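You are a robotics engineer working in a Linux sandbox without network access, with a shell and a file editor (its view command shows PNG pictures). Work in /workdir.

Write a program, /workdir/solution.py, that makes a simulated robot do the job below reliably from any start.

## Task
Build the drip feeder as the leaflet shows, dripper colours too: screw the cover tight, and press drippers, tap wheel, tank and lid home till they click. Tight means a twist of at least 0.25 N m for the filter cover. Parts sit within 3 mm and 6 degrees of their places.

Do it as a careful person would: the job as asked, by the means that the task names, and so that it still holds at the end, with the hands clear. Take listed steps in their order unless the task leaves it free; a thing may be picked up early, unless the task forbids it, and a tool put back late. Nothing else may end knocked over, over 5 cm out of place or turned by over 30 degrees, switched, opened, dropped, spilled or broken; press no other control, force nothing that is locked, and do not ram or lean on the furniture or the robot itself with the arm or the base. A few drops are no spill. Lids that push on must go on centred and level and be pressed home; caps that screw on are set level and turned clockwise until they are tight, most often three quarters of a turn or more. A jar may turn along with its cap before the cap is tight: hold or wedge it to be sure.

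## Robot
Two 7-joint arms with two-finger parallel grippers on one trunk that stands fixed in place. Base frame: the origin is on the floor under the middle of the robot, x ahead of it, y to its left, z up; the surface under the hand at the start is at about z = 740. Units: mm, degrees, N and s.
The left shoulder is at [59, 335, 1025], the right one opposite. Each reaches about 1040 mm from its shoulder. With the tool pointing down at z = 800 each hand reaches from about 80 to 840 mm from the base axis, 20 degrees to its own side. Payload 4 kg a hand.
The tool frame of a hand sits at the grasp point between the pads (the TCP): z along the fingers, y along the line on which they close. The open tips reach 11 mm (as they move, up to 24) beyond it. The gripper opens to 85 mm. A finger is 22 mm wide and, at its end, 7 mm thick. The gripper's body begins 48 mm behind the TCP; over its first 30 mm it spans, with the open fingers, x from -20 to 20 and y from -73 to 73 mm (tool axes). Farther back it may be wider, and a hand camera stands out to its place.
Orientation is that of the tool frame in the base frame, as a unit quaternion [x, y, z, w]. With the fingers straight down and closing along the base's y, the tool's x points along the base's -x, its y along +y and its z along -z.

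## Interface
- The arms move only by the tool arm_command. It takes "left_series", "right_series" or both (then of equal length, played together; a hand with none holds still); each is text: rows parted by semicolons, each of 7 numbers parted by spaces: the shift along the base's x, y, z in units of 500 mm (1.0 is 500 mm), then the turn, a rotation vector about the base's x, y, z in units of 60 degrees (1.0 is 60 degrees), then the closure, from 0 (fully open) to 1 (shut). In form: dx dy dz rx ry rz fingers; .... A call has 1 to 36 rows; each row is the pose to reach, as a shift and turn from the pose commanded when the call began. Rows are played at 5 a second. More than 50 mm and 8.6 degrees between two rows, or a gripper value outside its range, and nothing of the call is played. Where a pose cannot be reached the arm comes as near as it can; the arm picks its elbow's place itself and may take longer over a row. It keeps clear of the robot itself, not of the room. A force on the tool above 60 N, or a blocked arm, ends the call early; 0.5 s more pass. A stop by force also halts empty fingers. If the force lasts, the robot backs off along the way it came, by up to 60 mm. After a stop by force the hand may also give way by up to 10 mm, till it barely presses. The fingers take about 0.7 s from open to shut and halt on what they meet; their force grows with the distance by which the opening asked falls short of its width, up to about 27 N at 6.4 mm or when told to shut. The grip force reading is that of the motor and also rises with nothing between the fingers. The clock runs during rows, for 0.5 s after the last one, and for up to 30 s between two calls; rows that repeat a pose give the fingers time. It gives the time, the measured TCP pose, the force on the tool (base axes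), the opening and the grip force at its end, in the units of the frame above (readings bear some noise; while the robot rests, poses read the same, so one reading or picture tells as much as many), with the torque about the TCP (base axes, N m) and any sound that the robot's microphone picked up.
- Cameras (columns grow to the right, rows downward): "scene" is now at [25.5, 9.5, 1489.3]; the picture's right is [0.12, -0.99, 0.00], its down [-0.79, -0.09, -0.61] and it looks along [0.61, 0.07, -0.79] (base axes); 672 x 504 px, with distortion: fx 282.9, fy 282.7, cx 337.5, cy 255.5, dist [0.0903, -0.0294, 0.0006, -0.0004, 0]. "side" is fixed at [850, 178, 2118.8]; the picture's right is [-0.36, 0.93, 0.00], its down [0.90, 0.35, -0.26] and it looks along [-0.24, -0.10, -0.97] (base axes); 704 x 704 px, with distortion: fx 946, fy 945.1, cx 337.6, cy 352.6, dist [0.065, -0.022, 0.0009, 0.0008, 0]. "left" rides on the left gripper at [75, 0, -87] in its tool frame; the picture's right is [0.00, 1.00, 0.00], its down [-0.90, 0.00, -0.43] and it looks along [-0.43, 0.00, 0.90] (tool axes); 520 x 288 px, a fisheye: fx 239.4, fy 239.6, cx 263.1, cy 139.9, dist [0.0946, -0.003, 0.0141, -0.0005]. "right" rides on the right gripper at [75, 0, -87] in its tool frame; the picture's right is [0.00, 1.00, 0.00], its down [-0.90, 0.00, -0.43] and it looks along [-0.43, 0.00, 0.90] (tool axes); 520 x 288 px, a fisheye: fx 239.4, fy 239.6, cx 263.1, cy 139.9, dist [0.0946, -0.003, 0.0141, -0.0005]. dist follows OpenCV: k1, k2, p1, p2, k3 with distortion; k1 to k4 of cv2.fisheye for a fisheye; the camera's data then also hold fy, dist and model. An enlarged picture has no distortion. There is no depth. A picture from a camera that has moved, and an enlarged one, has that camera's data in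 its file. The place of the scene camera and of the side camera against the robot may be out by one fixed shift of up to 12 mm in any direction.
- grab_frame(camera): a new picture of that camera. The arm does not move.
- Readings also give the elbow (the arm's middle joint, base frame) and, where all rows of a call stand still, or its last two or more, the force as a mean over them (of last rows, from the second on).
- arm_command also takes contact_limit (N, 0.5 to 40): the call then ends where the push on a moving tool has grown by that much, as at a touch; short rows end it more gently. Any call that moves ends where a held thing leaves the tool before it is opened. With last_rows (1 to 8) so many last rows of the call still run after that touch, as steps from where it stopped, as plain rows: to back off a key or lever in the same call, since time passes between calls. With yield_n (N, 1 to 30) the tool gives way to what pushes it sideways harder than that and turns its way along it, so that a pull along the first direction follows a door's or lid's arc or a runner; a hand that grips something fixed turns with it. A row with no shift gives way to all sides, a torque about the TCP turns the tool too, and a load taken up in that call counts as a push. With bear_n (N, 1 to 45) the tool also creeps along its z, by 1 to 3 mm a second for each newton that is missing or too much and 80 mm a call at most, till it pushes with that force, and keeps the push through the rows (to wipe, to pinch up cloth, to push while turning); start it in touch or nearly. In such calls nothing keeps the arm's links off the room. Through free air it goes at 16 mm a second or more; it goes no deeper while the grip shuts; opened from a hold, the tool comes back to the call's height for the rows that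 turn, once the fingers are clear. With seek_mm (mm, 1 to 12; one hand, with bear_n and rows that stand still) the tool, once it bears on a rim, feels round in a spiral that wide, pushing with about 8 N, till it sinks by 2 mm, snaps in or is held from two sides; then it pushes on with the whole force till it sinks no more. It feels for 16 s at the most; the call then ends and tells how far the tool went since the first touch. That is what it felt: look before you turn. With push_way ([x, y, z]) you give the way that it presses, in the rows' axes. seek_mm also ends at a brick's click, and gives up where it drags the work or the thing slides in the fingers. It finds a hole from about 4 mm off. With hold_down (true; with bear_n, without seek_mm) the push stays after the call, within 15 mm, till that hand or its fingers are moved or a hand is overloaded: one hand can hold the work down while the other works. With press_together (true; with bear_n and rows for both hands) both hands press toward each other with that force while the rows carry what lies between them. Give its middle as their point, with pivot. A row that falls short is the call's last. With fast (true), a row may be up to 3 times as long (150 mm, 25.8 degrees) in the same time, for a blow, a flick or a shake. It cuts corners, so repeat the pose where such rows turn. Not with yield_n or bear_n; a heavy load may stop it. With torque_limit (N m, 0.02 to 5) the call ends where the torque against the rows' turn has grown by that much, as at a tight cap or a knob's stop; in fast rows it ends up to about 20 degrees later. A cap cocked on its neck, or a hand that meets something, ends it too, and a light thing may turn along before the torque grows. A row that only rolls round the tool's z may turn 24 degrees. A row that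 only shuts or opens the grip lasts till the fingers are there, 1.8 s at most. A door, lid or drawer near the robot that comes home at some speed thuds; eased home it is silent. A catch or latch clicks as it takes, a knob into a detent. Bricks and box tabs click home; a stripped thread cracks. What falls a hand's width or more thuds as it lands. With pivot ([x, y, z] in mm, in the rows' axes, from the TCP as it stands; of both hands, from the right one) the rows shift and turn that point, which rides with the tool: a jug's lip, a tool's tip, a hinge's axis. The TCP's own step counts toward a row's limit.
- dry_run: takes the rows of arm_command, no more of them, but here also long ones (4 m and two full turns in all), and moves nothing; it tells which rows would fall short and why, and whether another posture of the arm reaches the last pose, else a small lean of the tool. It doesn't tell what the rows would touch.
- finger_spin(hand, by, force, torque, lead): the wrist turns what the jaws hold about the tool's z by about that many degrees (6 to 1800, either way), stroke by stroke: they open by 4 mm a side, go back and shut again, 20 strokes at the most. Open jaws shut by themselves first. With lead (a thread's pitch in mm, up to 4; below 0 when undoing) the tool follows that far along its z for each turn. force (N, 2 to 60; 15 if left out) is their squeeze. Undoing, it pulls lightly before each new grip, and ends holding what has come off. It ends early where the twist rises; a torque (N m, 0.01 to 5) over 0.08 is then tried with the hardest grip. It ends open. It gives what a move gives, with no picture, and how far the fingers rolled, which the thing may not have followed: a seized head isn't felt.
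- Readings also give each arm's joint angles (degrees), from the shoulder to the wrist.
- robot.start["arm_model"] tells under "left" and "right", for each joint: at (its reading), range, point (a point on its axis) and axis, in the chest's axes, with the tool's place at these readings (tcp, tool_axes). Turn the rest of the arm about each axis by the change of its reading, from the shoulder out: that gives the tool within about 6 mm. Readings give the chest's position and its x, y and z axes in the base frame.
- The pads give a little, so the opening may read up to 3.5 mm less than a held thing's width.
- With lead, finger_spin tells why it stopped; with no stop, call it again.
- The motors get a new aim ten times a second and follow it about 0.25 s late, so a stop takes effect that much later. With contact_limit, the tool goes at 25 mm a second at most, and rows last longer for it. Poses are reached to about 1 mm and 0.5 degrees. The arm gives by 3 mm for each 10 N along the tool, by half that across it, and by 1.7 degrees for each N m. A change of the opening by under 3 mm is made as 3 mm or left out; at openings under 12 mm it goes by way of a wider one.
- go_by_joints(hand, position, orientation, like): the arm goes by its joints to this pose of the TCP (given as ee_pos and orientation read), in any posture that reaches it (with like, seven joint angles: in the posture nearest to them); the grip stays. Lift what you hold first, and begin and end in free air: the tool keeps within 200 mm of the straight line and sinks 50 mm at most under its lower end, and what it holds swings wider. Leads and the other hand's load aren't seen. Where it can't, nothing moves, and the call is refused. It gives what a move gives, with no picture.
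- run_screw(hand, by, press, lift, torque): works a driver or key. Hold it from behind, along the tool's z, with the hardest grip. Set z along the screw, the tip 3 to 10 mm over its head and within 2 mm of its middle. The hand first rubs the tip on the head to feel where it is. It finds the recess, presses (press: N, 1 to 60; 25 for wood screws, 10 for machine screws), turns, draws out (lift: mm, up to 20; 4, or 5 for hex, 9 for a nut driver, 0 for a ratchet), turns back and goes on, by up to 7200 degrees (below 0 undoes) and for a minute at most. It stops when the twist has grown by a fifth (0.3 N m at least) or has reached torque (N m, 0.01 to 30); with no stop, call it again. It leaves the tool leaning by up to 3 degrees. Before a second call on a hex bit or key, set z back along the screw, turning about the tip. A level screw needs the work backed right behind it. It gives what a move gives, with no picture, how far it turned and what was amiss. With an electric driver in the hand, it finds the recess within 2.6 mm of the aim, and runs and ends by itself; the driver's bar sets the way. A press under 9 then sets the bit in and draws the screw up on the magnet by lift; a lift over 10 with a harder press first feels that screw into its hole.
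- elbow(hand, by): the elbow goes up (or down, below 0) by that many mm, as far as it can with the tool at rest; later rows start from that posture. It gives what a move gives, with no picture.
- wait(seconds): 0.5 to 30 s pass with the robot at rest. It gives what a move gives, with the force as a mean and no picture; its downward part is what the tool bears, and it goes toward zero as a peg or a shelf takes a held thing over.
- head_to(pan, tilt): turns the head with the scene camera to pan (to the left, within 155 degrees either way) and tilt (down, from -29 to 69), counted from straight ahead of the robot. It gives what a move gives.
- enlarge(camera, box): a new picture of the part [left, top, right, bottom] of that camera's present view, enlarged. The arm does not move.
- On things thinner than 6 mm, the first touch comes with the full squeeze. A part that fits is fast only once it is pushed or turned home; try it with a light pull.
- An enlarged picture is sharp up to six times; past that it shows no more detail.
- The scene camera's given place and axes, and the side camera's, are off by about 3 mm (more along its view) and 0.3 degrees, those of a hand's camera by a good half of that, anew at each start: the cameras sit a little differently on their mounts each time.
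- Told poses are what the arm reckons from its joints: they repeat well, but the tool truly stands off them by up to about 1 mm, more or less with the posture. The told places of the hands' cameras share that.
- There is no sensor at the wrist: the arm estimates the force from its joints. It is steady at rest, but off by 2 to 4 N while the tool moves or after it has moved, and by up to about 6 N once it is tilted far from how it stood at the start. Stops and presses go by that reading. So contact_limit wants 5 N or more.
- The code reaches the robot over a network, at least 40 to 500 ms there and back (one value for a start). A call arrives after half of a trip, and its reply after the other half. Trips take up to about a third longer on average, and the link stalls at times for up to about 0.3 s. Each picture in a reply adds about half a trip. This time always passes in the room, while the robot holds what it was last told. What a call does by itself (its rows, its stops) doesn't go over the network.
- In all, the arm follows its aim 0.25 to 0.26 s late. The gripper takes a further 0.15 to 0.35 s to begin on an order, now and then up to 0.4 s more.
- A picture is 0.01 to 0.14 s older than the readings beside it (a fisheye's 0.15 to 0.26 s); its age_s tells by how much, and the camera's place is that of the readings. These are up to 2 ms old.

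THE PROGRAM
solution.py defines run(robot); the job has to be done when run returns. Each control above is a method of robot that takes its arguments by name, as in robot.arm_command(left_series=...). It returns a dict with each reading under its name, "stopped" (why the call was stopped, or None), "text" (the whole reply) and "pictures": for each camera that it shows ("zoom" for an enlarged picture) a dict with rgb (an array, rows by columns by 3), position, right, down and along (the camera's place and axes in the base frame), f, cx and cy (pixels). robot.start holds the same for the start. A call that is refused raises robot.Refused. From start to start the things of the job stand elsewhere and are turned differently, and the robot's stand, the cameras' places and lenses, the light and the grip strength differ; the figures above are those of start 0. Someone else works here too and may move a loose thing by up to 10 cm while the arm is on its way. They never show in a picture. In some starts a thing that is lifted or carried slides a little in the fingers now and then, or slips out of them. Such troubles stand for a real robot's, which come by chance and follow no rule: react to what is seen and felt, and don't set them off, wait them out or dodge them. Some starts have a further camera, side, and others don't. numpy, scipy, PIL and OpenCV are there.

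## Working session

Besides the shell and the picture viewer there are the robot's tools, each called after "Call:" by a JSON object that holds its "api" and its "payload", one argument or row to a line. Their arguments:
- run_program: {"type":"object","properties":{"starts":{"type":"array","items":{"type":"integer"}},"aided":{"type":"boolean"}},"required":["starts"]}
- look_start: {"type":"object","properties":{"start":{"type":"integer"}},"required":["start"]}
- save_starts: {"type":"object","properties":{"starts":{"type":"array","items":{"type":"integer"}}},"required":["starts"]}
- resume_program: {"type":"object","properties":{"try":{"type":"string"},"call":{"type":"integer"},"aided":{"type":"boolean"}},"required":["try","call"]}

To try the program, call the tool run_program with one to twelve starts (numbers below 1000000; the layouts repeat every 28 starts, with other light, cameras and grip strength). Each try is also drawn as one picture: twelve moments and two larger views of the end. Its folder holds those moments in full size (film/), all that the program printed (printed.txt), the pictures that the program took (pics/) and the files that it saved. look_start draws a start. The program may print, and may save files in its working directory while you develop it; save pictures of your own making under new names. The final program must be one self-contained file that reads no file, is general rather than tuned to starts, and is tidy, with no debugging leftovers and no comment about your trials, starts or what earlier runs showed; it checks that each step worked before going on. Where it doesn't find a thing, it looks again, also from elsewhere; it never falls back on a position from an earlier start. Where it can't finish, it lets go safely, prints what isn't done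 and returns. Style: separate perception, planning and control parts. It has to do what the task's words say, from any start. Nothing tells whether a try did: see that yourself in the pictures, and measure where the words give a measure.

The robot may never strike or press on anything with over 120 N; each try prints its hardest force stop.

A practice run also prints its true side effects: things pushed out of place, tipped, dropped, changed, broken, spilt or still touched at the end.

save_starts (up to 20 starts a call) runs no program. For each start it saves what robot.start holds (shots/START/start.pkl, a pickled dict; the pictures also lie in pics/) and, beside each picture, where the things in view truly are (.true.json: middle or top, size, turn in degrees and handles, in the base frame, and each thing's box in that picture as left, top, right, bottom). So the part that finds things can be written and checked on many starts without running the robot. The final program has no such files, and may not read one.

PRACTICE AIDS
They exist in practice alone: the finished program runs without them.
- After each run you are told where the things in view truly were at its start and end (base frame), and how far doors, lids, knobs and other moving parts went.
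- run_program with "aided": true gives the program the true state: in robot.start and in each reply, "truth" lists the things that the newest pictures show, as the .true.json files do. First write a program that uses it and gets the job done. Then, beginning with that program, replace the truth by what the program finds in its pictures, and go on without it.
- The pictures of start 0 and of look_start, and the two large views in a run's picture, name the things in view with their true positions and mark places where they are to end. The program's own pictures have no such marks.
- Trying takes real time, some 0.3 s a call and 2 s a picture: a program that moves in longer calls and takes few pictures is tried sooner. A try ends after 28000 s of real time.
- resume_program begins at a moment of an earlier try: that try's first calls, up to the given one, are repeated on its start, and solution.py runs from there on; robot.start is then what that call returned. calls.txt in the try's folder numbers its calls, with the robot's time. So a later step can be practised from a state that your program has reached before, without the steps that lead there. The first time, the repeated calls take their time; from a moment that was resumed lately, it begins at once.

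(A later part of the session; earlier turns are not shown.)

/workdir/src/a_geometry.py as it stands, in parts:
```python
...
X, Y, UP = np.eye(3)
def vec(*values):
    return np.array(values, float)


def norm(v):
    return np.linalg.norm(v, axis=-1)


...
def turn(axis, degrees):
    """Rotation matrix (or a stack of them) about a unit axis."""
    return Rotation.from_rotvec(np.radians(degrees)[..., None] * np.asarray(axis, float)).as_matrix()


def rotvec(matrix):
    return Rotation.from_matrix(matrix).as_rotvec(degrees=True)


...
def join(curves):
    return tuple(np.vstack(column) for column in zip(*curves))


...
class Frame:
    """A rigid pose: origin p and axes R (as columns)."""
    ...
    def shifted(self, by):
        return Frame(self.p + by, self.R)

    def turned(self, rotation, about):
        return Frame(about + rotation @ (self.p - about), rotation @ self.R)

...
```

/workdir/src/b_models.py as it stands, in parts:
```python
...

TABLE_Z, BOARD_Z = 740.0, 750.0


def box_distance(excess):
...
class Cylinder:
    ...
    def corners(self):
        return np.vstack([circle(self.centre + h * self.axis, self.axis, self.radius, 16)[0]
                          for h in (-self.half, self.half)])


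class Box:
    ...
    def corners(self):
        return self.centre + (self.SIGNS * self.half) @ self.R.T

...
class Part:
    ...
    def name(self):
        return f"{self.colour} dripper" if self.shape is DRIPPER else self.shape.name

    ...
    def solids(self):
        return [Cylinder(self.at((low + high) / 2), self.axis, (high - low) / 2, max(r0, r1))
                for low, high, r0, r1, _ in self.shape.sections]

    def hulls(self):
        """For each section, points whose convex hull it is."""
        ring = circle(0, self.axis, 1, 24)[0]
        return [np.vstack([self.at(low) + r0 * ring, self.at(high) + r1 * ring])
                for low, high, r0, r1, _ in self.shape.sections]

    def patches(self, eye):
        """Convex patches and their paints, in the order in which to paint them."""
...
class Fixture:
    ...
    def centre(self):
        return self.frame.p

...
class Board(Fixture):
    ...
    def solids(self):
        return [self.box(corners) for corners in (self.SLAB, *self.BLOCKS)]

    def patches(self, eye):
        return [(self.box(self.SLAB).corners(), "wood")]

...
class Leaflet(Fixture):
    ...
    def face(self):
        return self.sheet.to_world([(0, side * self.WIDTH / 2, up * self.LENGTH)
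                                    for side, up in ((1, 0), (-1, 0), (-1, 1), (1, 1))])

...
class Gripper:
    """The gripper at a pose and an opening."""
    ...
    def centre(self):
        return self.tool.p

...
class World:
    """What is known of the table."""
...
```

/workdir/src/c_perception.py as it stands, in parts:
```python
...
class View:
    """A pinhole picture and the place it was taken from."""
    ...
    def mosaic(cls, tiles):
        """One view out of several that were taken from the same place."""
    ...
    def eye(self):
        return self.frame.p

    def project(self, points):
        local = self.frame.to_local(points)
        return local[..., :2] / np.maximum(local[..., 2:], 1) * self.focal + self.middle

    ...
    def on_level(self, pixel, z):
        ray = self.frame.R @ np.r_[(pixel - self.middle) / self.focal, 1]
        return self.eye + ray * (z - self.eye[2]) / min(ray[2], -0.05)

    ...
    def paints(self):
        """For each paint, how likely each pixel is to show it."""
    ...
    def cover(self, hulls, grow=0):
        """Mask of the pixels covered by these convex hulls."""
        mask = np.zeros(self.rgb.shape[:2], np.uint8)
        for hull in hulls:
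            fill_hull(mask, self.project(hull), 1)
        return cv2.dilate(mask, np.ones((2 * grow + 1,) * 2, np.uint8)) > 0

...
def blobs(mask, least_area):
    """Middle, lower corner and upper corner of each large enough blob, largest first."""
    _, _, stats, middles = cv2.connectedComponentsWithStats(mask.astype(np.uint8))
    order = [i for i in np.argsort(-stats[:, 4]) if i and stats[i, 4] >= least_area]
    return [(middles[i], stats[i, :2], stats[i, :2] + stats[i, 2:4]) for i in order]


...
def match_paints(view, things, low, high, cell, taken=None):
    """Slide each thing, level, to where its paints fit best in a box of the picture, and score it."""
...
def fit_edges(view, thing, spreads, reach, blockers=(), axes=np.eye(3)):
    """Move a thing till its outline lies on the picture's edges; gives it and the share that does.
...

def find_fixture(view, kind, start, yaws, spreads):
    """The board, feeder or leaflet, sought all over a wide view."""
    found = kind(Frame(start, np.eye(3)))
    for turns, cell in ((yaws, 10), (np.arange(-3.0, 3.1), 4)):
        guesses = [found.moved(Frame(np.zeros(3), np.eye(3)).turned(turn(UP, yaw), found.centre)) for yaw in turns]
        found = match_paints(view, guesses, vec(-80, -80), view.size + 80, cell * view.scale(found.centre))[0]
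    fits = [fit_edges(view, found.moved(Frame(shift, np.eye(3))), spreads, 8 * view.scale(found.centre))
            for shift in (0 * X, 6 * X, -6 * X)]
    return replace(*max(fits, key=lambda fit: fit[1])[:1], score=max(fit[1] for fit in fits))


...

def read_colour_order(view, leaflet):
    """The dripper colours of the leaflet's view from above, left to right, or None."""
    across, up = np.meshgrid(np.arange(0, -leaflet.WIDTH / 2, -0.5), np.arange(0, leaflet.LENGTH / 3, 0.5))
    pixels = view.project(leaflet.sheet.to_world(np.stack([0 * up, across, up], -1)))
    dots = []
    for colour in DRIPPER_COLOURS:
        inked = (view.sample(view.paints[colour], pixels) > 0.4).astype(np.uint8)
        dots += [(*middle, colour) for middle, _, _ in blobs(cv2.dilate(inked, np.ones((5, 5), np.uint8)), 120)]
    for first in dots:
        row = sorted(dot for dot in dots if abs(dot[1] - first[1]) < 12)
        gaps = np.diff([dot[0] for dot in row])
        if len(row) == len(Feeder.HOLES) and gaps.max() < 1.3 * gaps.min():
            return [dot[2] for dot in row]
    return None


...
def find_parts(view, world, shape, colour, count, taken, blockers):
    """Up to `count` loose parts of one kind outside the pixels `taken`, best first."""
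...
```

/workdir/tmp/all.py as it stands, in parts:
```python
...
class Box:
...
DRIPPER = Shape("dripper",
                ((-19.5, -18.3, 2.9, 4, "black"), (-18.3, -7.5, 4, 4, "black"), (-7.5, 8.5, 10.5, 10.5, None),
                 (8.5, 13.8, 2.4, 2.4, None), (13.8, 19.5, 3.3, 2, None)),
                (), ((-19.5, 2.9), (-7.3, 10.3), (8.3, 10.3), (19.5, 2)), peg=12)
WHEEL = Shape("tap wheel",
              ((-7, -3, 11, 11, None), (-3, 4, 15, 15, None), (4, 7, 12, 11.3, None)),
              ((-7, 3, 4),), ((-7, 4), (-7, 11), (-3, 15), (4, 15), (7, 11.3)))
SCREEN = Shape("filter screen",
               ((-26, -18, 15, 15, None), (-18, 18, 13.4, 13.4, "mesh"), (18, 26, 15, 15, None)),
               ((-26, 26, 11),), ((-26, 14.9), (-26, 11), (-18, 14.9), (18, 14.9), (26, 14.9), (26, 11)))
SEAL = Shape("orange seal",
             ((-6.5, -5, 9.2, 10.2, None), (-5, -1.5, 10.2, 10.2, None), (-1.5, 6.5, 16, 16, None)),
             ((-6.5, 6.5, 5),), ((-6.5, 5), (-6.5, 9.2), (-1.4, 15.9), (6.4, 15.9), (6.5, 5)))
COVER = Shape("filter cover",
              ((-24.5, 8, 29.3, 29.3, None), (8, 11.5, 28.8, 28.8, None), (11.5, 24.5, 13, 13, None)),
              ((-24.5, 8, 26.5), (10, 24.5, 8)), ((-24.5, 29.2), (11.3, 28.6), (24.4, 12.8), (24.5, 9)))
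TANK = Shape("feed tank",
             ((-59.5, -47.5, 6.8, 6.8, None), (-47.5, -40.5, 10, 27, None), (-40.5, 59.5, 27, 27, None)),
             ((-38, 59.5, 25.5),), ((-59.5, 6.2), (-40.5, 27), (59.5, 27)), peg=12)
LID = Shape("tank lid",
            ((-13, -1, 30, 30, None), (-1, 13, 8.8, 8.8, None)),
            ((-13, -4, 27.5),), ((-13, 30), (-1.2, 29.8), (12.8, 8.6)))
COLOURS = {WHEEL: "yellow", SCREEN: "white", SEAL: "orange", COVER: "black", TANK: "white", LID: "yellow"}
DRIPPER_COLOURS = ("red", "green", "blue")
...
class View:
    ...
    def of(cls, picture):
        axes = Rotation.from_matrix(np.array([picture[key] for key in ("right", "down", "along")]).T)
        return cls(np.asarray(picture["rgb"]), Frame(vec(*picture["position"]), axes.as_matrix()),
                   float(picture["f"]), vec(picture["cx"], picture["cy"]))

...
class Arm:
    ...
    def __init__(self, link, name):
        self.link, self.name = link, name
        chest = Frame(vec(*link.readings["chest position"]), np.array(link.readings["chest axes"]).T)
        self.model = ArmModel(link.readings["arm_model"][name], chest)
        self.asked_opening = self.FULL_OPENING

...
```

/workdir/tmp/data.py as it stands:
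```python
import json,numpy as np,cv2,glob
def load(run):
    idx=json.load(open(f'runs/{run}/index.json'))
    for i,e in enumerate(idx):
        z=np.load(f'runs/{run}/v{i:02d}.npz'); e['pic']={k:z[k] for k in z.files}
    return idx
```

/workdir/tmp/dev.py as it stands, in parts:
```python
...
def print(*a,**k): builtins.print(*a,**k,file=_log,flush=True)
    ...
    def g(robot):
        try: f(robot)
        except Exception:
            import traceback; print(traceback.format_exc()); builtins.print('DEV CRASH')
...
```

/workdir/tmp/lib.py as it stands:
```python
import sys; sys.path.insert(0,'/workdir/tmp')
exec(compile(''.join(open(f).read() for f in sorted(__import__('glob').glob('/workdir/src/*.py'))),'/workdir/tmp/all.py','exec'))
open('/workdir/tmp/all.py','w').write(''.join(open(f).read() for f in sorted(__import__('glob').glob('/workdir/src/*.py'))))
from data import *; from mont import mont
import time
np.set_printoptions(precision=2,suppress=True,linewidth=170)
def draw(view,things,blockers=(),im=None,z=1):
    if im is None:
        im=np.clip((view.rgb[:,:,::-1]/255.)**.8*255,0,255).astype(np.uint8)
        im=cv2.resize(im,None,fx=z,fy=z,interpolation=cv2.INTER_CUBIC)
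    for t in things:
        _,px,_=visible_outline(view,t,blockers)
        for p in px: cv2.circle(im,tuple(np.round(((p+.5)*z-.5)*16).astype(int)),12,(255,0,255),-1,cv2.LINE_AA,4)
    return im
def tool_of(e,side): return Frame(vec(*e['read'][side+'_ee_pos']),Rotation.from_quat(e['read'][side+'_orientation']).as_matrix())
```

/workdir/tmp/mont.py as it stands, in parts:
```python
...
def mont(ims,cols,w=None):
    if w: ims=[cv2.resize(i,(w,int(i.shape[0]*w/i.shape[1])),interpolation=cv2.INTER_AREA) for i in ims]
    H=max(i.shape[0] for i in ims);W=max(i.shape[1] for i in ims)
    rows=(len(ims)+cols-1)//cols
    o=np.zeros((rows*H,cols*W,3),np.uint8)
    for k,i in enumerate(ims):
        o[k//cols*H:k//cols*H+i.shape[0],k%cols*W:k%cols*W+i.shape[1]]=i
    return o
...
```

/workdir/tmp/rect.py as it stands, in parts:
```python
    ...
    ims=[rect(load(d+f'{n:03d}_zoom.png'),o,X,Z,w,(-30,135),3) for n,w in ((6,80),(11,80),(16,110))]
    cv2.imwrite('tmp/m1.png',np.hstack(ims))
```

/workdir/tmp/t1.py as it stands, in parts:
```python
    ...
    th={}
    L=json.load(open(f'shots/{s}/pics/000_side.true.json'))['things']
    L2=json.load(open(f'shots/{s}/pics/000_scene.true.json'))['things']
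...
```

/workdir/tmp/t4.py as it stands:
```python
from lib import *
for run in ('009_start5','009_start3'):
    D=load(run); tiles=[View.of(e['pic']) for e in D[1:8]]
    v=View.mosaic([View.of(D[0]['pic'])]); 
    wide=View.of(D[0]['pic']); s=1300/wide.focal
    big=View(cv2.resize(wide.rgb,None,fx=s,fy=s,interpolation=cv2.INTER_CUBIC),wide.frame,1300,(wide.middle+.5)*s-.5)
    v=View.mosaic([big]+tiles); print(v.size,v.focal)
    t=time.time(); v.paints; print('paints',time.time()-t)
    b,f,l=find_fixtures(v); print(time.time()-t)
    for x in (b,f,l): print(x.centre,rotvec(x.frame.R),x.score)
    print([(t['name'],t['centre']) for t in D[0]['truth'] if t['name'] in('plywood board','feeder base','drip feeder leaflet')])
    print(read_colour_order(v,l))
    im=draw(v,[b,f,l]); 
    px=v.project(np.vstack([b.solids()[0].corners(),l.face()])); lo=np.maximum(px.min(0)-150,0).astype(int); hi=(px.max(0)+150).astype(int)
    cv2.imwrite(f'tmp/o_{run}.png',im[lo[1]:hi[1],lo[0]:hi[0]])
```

```bash
cd /workdir && python3 - <<'E'
s=open('src/c_perception.py').read()
i=s.index('def find_fixture(view'); j=s.index('def read_colour_order')
s=s[:i]+'''def find_fixture(view, kind, start, height_spread):
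    """The board, feeder or leaflet, sought around a first guess of its place."""
    found = kind(Frame(start, np.eye(3)))
    scale = view.scale(start)
    for yaws, cell, margin in ((np.arange(-40.0, 41.0, 4.0), 10, 220), (np.arange(-3.0, 3.1), 4, 60)):
        guesses = [replace(found, frame=found.frame.turned(turn(UP, yaw), found.centre)) for yaw in yaws]
        pixels = view.project(np.vstack([hull for hull, _ in found.patches(view.eye)]))
        found = match_paints(view, guesses, pixels.min(0) - margin * scale, pixels.max(0) + margin * scale,
                             cell * scale)[0]
    fits = [fit_edges(view, replace(found, frame=found.frame.shifted(shift)), (20, 20, height_spread, 0, 0, 5), 8 * scale)
            for shift in (0 * X, 6 * X, -6 * X)]
    found, support = max(fits, key=lambda fit: fit[1])
    return replace(found, score=support)


def find_fixtures(view):
    """The board, the feeder and the leaflet in a view of the whole table."""
    def largest(paint, z):
        spots = [view.on_level(spot[0], z) for spot in blobs(cv2.blur(view.paints[paint], (9, 9)) > 0.5, 2000)]
        return next((spot for spot in spots if (WORK_LOW[:2] < spot[:2]).all() and (spot < WORK_HIGH)[:2].all()),
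                    vec(*(WORK_LOW + WORK_HIGH)[:2] / 2, z))

    board = find_fixture(view, Board, largest("wood", BOARD_Z), 15)
    foot = largest("white", TABLE_Z + 130) - vec(65, 0, 130 + BOARD_Z - board.centre[2])
    return board, find_fixture(view, Feeder, board.centre, 2), find_fixture(view, Leaflet, foot, 2)


'''+s[j:]
open('src/c_perception.py','w').write(s)
s=open('src/b_models.py').read()
s=s.replace("TABLE_Z, BOARD_Z = 740.0, 750.0\n","TABLE_Z, BOARD_Z = 740.0, 750.0\nWORK_LOW, WORK_HIGH = vec(330, -700, TABLE_Z), vec(1060, 760, 1020)\n")
open('src/b_models.py','w').write(s)
E
sed -i "s/for t in D\[0\]\['truth'\]/for t in json.load(open('shots\/'+run[9:]+'\/pics\/000_side.true.json'))['things']/" tmp/t4.py; python3 tmp/t4.py
```

```text
[2213. 1667.] 1300
paints 1.0191309452056885
1.4293415546417236
[647.96 -92.88 751.92] [0.   0.   0.04] 0.8126649076517151
[615.98 -92.85 752.48] [-0.    0.    0.03] 0.8422535211267606
[ 814.38 -158.64  746.72] [ 0.    0.   -0.49] 0.8571428571428571
[('feeder base', [607.0, -90.0, 780.0]), ('plywood board', [640.0, -90.0, 755.0])]
['red', 'green', 'blue', 'red', 'blue', 'green']
[2066. 1556.] 1300
paints 0.6384906768798828
1.037461280822754
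[596.67 -35.54 750.8 ] [0.   0.   0.05] 0.7915567282321899
[564.99 -35.94 750.78] [0.   0.   0.04] 0.8366197183098592
[784.82 -33.54 743.54] [ 0.    0.   -0.07] 0.7586206896551724
[('feeder base', [557.0, -40.0, 780.0]), ('plywood board', [590.0, -40.0, 755.0])]
['red', 'green', 'blue', 'red', 'blue', 'green']
```

View /workdir/tmp/o_009_start3.png

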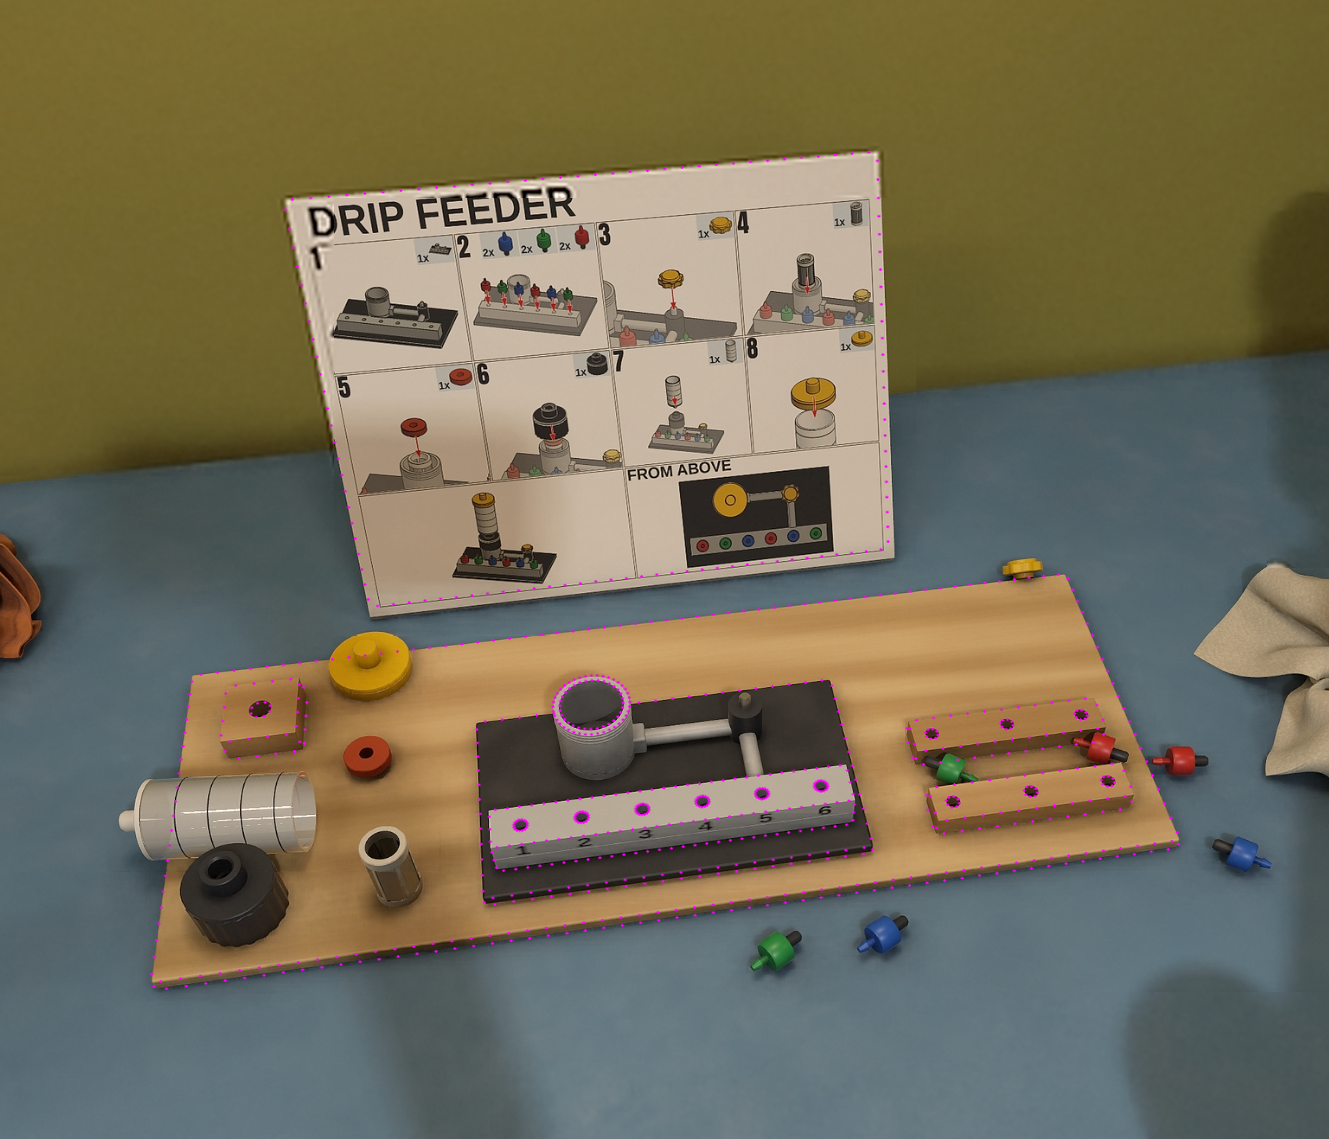

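```bash
cd /workdir && cat > tmp/t5.py <<'E'
from lib import *
out=[];near=[]
for run in ('009_start5','009_start3'):
    D=load(run); tiles=[View.of(e['pic']) for e in D[1:8]]
    wide=View.of(D[0]['pic']); s=1150/wide.focal
    big=View(cv2.resize(wide.rgb,None,fx=s,fy=s,interpolation=cv2.INTER_CUBIC),wide.frame,1150,(wide.middle+.5)*s-.5)
    v=View.mosaic([big]+tiles)
    T=json.load(open('shots/'+run[9:]+'/pics/000_side.true.json'))['things']
    b,f,l=find_fixtures(v)
    tb=[t for t in T if t['name']=='plywood board'][0]
    v.frame=v.frame.shifted(vec(*tb['centre'][:2],750)-b.centre)
    b,f,l=find_fixtures(v); w=World(b,f,l)
    for dx in (-6,0):
        l2,s=fit_edges(v,replace(l,frame=l.frame.shifted(dx*X)),(20,20,20,1,3,3),8); print('leaflet',l2.centre,rotvec(l2.frame.R),s)
    taken=v.cover([s.corners() for s in f.solids()]+[l.face()],3)
    taken|=~v.cover([Box(Frame(np.zeros(3),np.eye(3)),WORK_LOW,WORK_HIGH*vec(1,1,0)+UP*760).corners()])
    blockers=b.solids()+f.solids(); parts=[]
    for shape,colour,n in [(DRIPPER,c,2) for c in DRIPPER_COLOURS]+[(s,COLOURS[s],1) for s in (LID,WHEEL,SEAL,COVER,TANK,SCREEN)]:
        t=time.time(); ps=find_parts(v,w,shape,colour,n,taken,blockers)
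        for p in ps:
            tt=min([t for t in T if t['name']==p.name],key=lambda t:norm(p.centre-t['centre']))
            print(p.name,p.centre-tt['centre'],p.axis,tt['tilt'],round(p.score,2),round(time.time()-t,1)); taken|=v.cover(p.hulls(),2); parts.append(p)
        if len(ps)<n: print('MISSING',shape.name,colour)
    im=draw(v,parts,blockers,z=2)
    for p in parts:
        c=(v.project(p.centre)*2).astype(int); h=int(p.shape.half*1.3+p.shape.radius+8)*2; out.append(cv2.resize(im[c[1]-h:c[1]+h,c[0]-h:c[0]+h],(190,190)))
    for e in D:
        if e['tag'].startswith('near'):
            side=e['tag'].split()[-1]; name=' '.join(e['tag'].split()[1:-1]); hv=View.of(e['pic']); g=Gripper(tool_of(e,side),e['read'][side+'_opening'])
            shape,colour=(DRIPPER,name.split()[0]) if 'dripper' in name else [(s,c) for s,c in COLOURS.items() if s.name==name][0]
            t=time.time(); ps=find_parts(hv,w,shape,colour,2,hv.cover([s.corners() for s in g.solids()[:2]+g.solids()[3:5]]),blockers+g.solids())
            for p in ps:
                tt=min([t for t in e['truth'] if t['name']==p.name],key=lambda t:norm(p.centre-t['centre']))
                print(' near',p.name,p.centre-tt['centre'],p.axis,tt['tilt'],round(p.score,2),round(time.time()-t,1))
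            if not ps: print(' near MISSING',name)
            near.append(draw(hv,ps,blockers+g.solids())[80:440,80:440])
cv2.imwrite('tmp/m1.png',mont(out,8)); cv2.imwrite('tmp/m2.png',mont(near,5,310))
E
python3 tmp/t5.py
```

```text
leaflet [ 791.55 -157.25  752.81] [1.11 2.83 1.84] 0.7678571428571429
leaflet [ 811.93 -155.61  742.04] [ 0.13 -1.2  -0.34] 0.8545454545454545
red dripper [-0.49  0.37  0.81] [-0.08 -0.99  0.07] 90 0.82 1.9
red dripper [-12.64   6.46  16.42] [-0.45 -0.9   0.01] 90 0.76 1.9
green dripper [-1.49  0.57  3.35] [-0.75  0.35  0.57] 90 0.88 0.6
green dripper [-0.64 -0.7   0.43] [ 0.98 -0.21  0.02] 90 0.82 0.6
blue dripper [ 0.39 -0.67  0.52] [0.79 0.61 0.04] 90 0.88 0.6
blue dripper [ 1.34 -0.65 -1.86] [-0.09  0.05  0.99] 90 0.82 0.6
tank lid [0.59 0.22 0.2 ] [0.02 0.   1.  ] 0 0.94 0.4
tap wheel [ 0.55 -0.5   0.02] [-0.  0.  1.] 0 0.91 0.2
orange seal [0.4  0.32 0.54] [0.01 0.01 1.  ] 0 0.87 1.6
filter cover [-10.37  -2.73  12.19] [0.93 0.03 0.38] 0 0.64 0.4
feed tank [19.36  2.14  0.88] [-1.   -0.09  0.03] 90 0.86 1.3
filter screen [-7.78 -3.03 11.21] [-1.   -0.03  0.02] 90 0.73 2.8
 near red dripper [-0.39 -0.39 -0.05] [-0.45 -0.89 -0.02] 90 0.75 0.3
 near red dripper [ 0.33 -1.79  0.2 ] [-0.01 -1.    0.03] 90 0.83 0.7
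 near green dripper [ 1.03 -0.86  0.15] [-0.83  0.56  0.05] 90 0.87 0.4
 near tap wheel [ 1.86 -0.42  0.19] [-0.05  0.03  1.  ] 0 0.65 0.3
 near filter screen [-2.15 -3.45  0.92] [-1.   -0.01  0.02] 90 0.7 0.5
 near orange seal [-2.75  2.32 -0.48] [-0.03  0.05  1.  ] 0 0.77 0.3
 near filter cover [-1.41  1.18  0.85] [-0.02  0.05  1.  ] 0 0.72 0.3
 near feed tank [-3.38 -0.34 -1.98] [ 1.    0.08 -0.02] 90 0.83 0.4
 near MISSING tank lid
leaflet [751.31 -39.48 758.3 ] [0.2  6.19 0.21] 0.8135593220338984
leaflet [777.22 -38.9  743.61] [ 0.23 -1.21  0.2 ] 0.7844827586206896
red dripper [-2.11  1.61  5.16] [-0.47  0.5   0.72] 90 0.83 1.8
red dripper [-11.69   6.52  16.28] [0.54 0.84 0.  ] 90 0.75 1.8
green dripper [ 0.36 -0.85  0.49] [-0.49  0.87 -0.03] 90 0.9 0.6
green dripper [-12.45   3.64  16.47] [-0.67 -0.73  0.13] 90 0.64 0.6
blue dripper [ 0.1  -0.88  0.77] [-0.64 -0.77  0.07] 90 0.92 0.6
blue dripper [ 0.41 -0.88  0.33] [-0.44  0.9  -0.01] 90 0.89 0.6
tank lid [0.58 0.44 0.28] [ 0.02 -0.01  1.  ] 0 0.89 0.2
tap wheel [ 2.15 -0.16 -0.07] [0.73 0.01 0.68] 50 0.77 0.3
orange seal [0.25 0.23 0.67] [ 0.02 -0.01  1.  ] 0 0.89 0.2
filter cover [-1.08 -0.35  1.96] [-0.05 -0.03  1.  ] 0 0.75 0.8
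feed tank [0.01 0.95 0.01] [-0.09 -1.   -0.01] 90 0.81 0.4
filter screen [  10.3  -641.38  -20.36] [ 0.59  0.8  -0.09] 0 0.6 0.4
 near red dripper [-0.98  0.02 -0.23] [0.16 0.99 0.03] 90 0.78 0.5
 near green dripper [-1.47  0.56 -0.73] [-0.5   0.87  0.02] 90 0.77 0.4
 near blue dripper [-0.11 -1.37  0.05] [-0.44  0.9   0.01] 90 0.83 0.4
 near MISSING tap wheel
 near MISSING filter screen
 near orange seal [-0.94 -0.    0.66] [-0.01 -0.01  1.  ] 0 0.84 0.3
 near filter cover [-0.8  -0.96  0.16] [-0.03 -0.02  1.  ] 0 0.83 0.3
 near feed tank [-1.21 -1.33 -0.48] [-0.09 -1.   -0.01] 90 0.87 0.4
 near tank lid [-1.41 -2.07  0.11] [-0.04 -0.02  1.  ] 0 0.88 0.3
```

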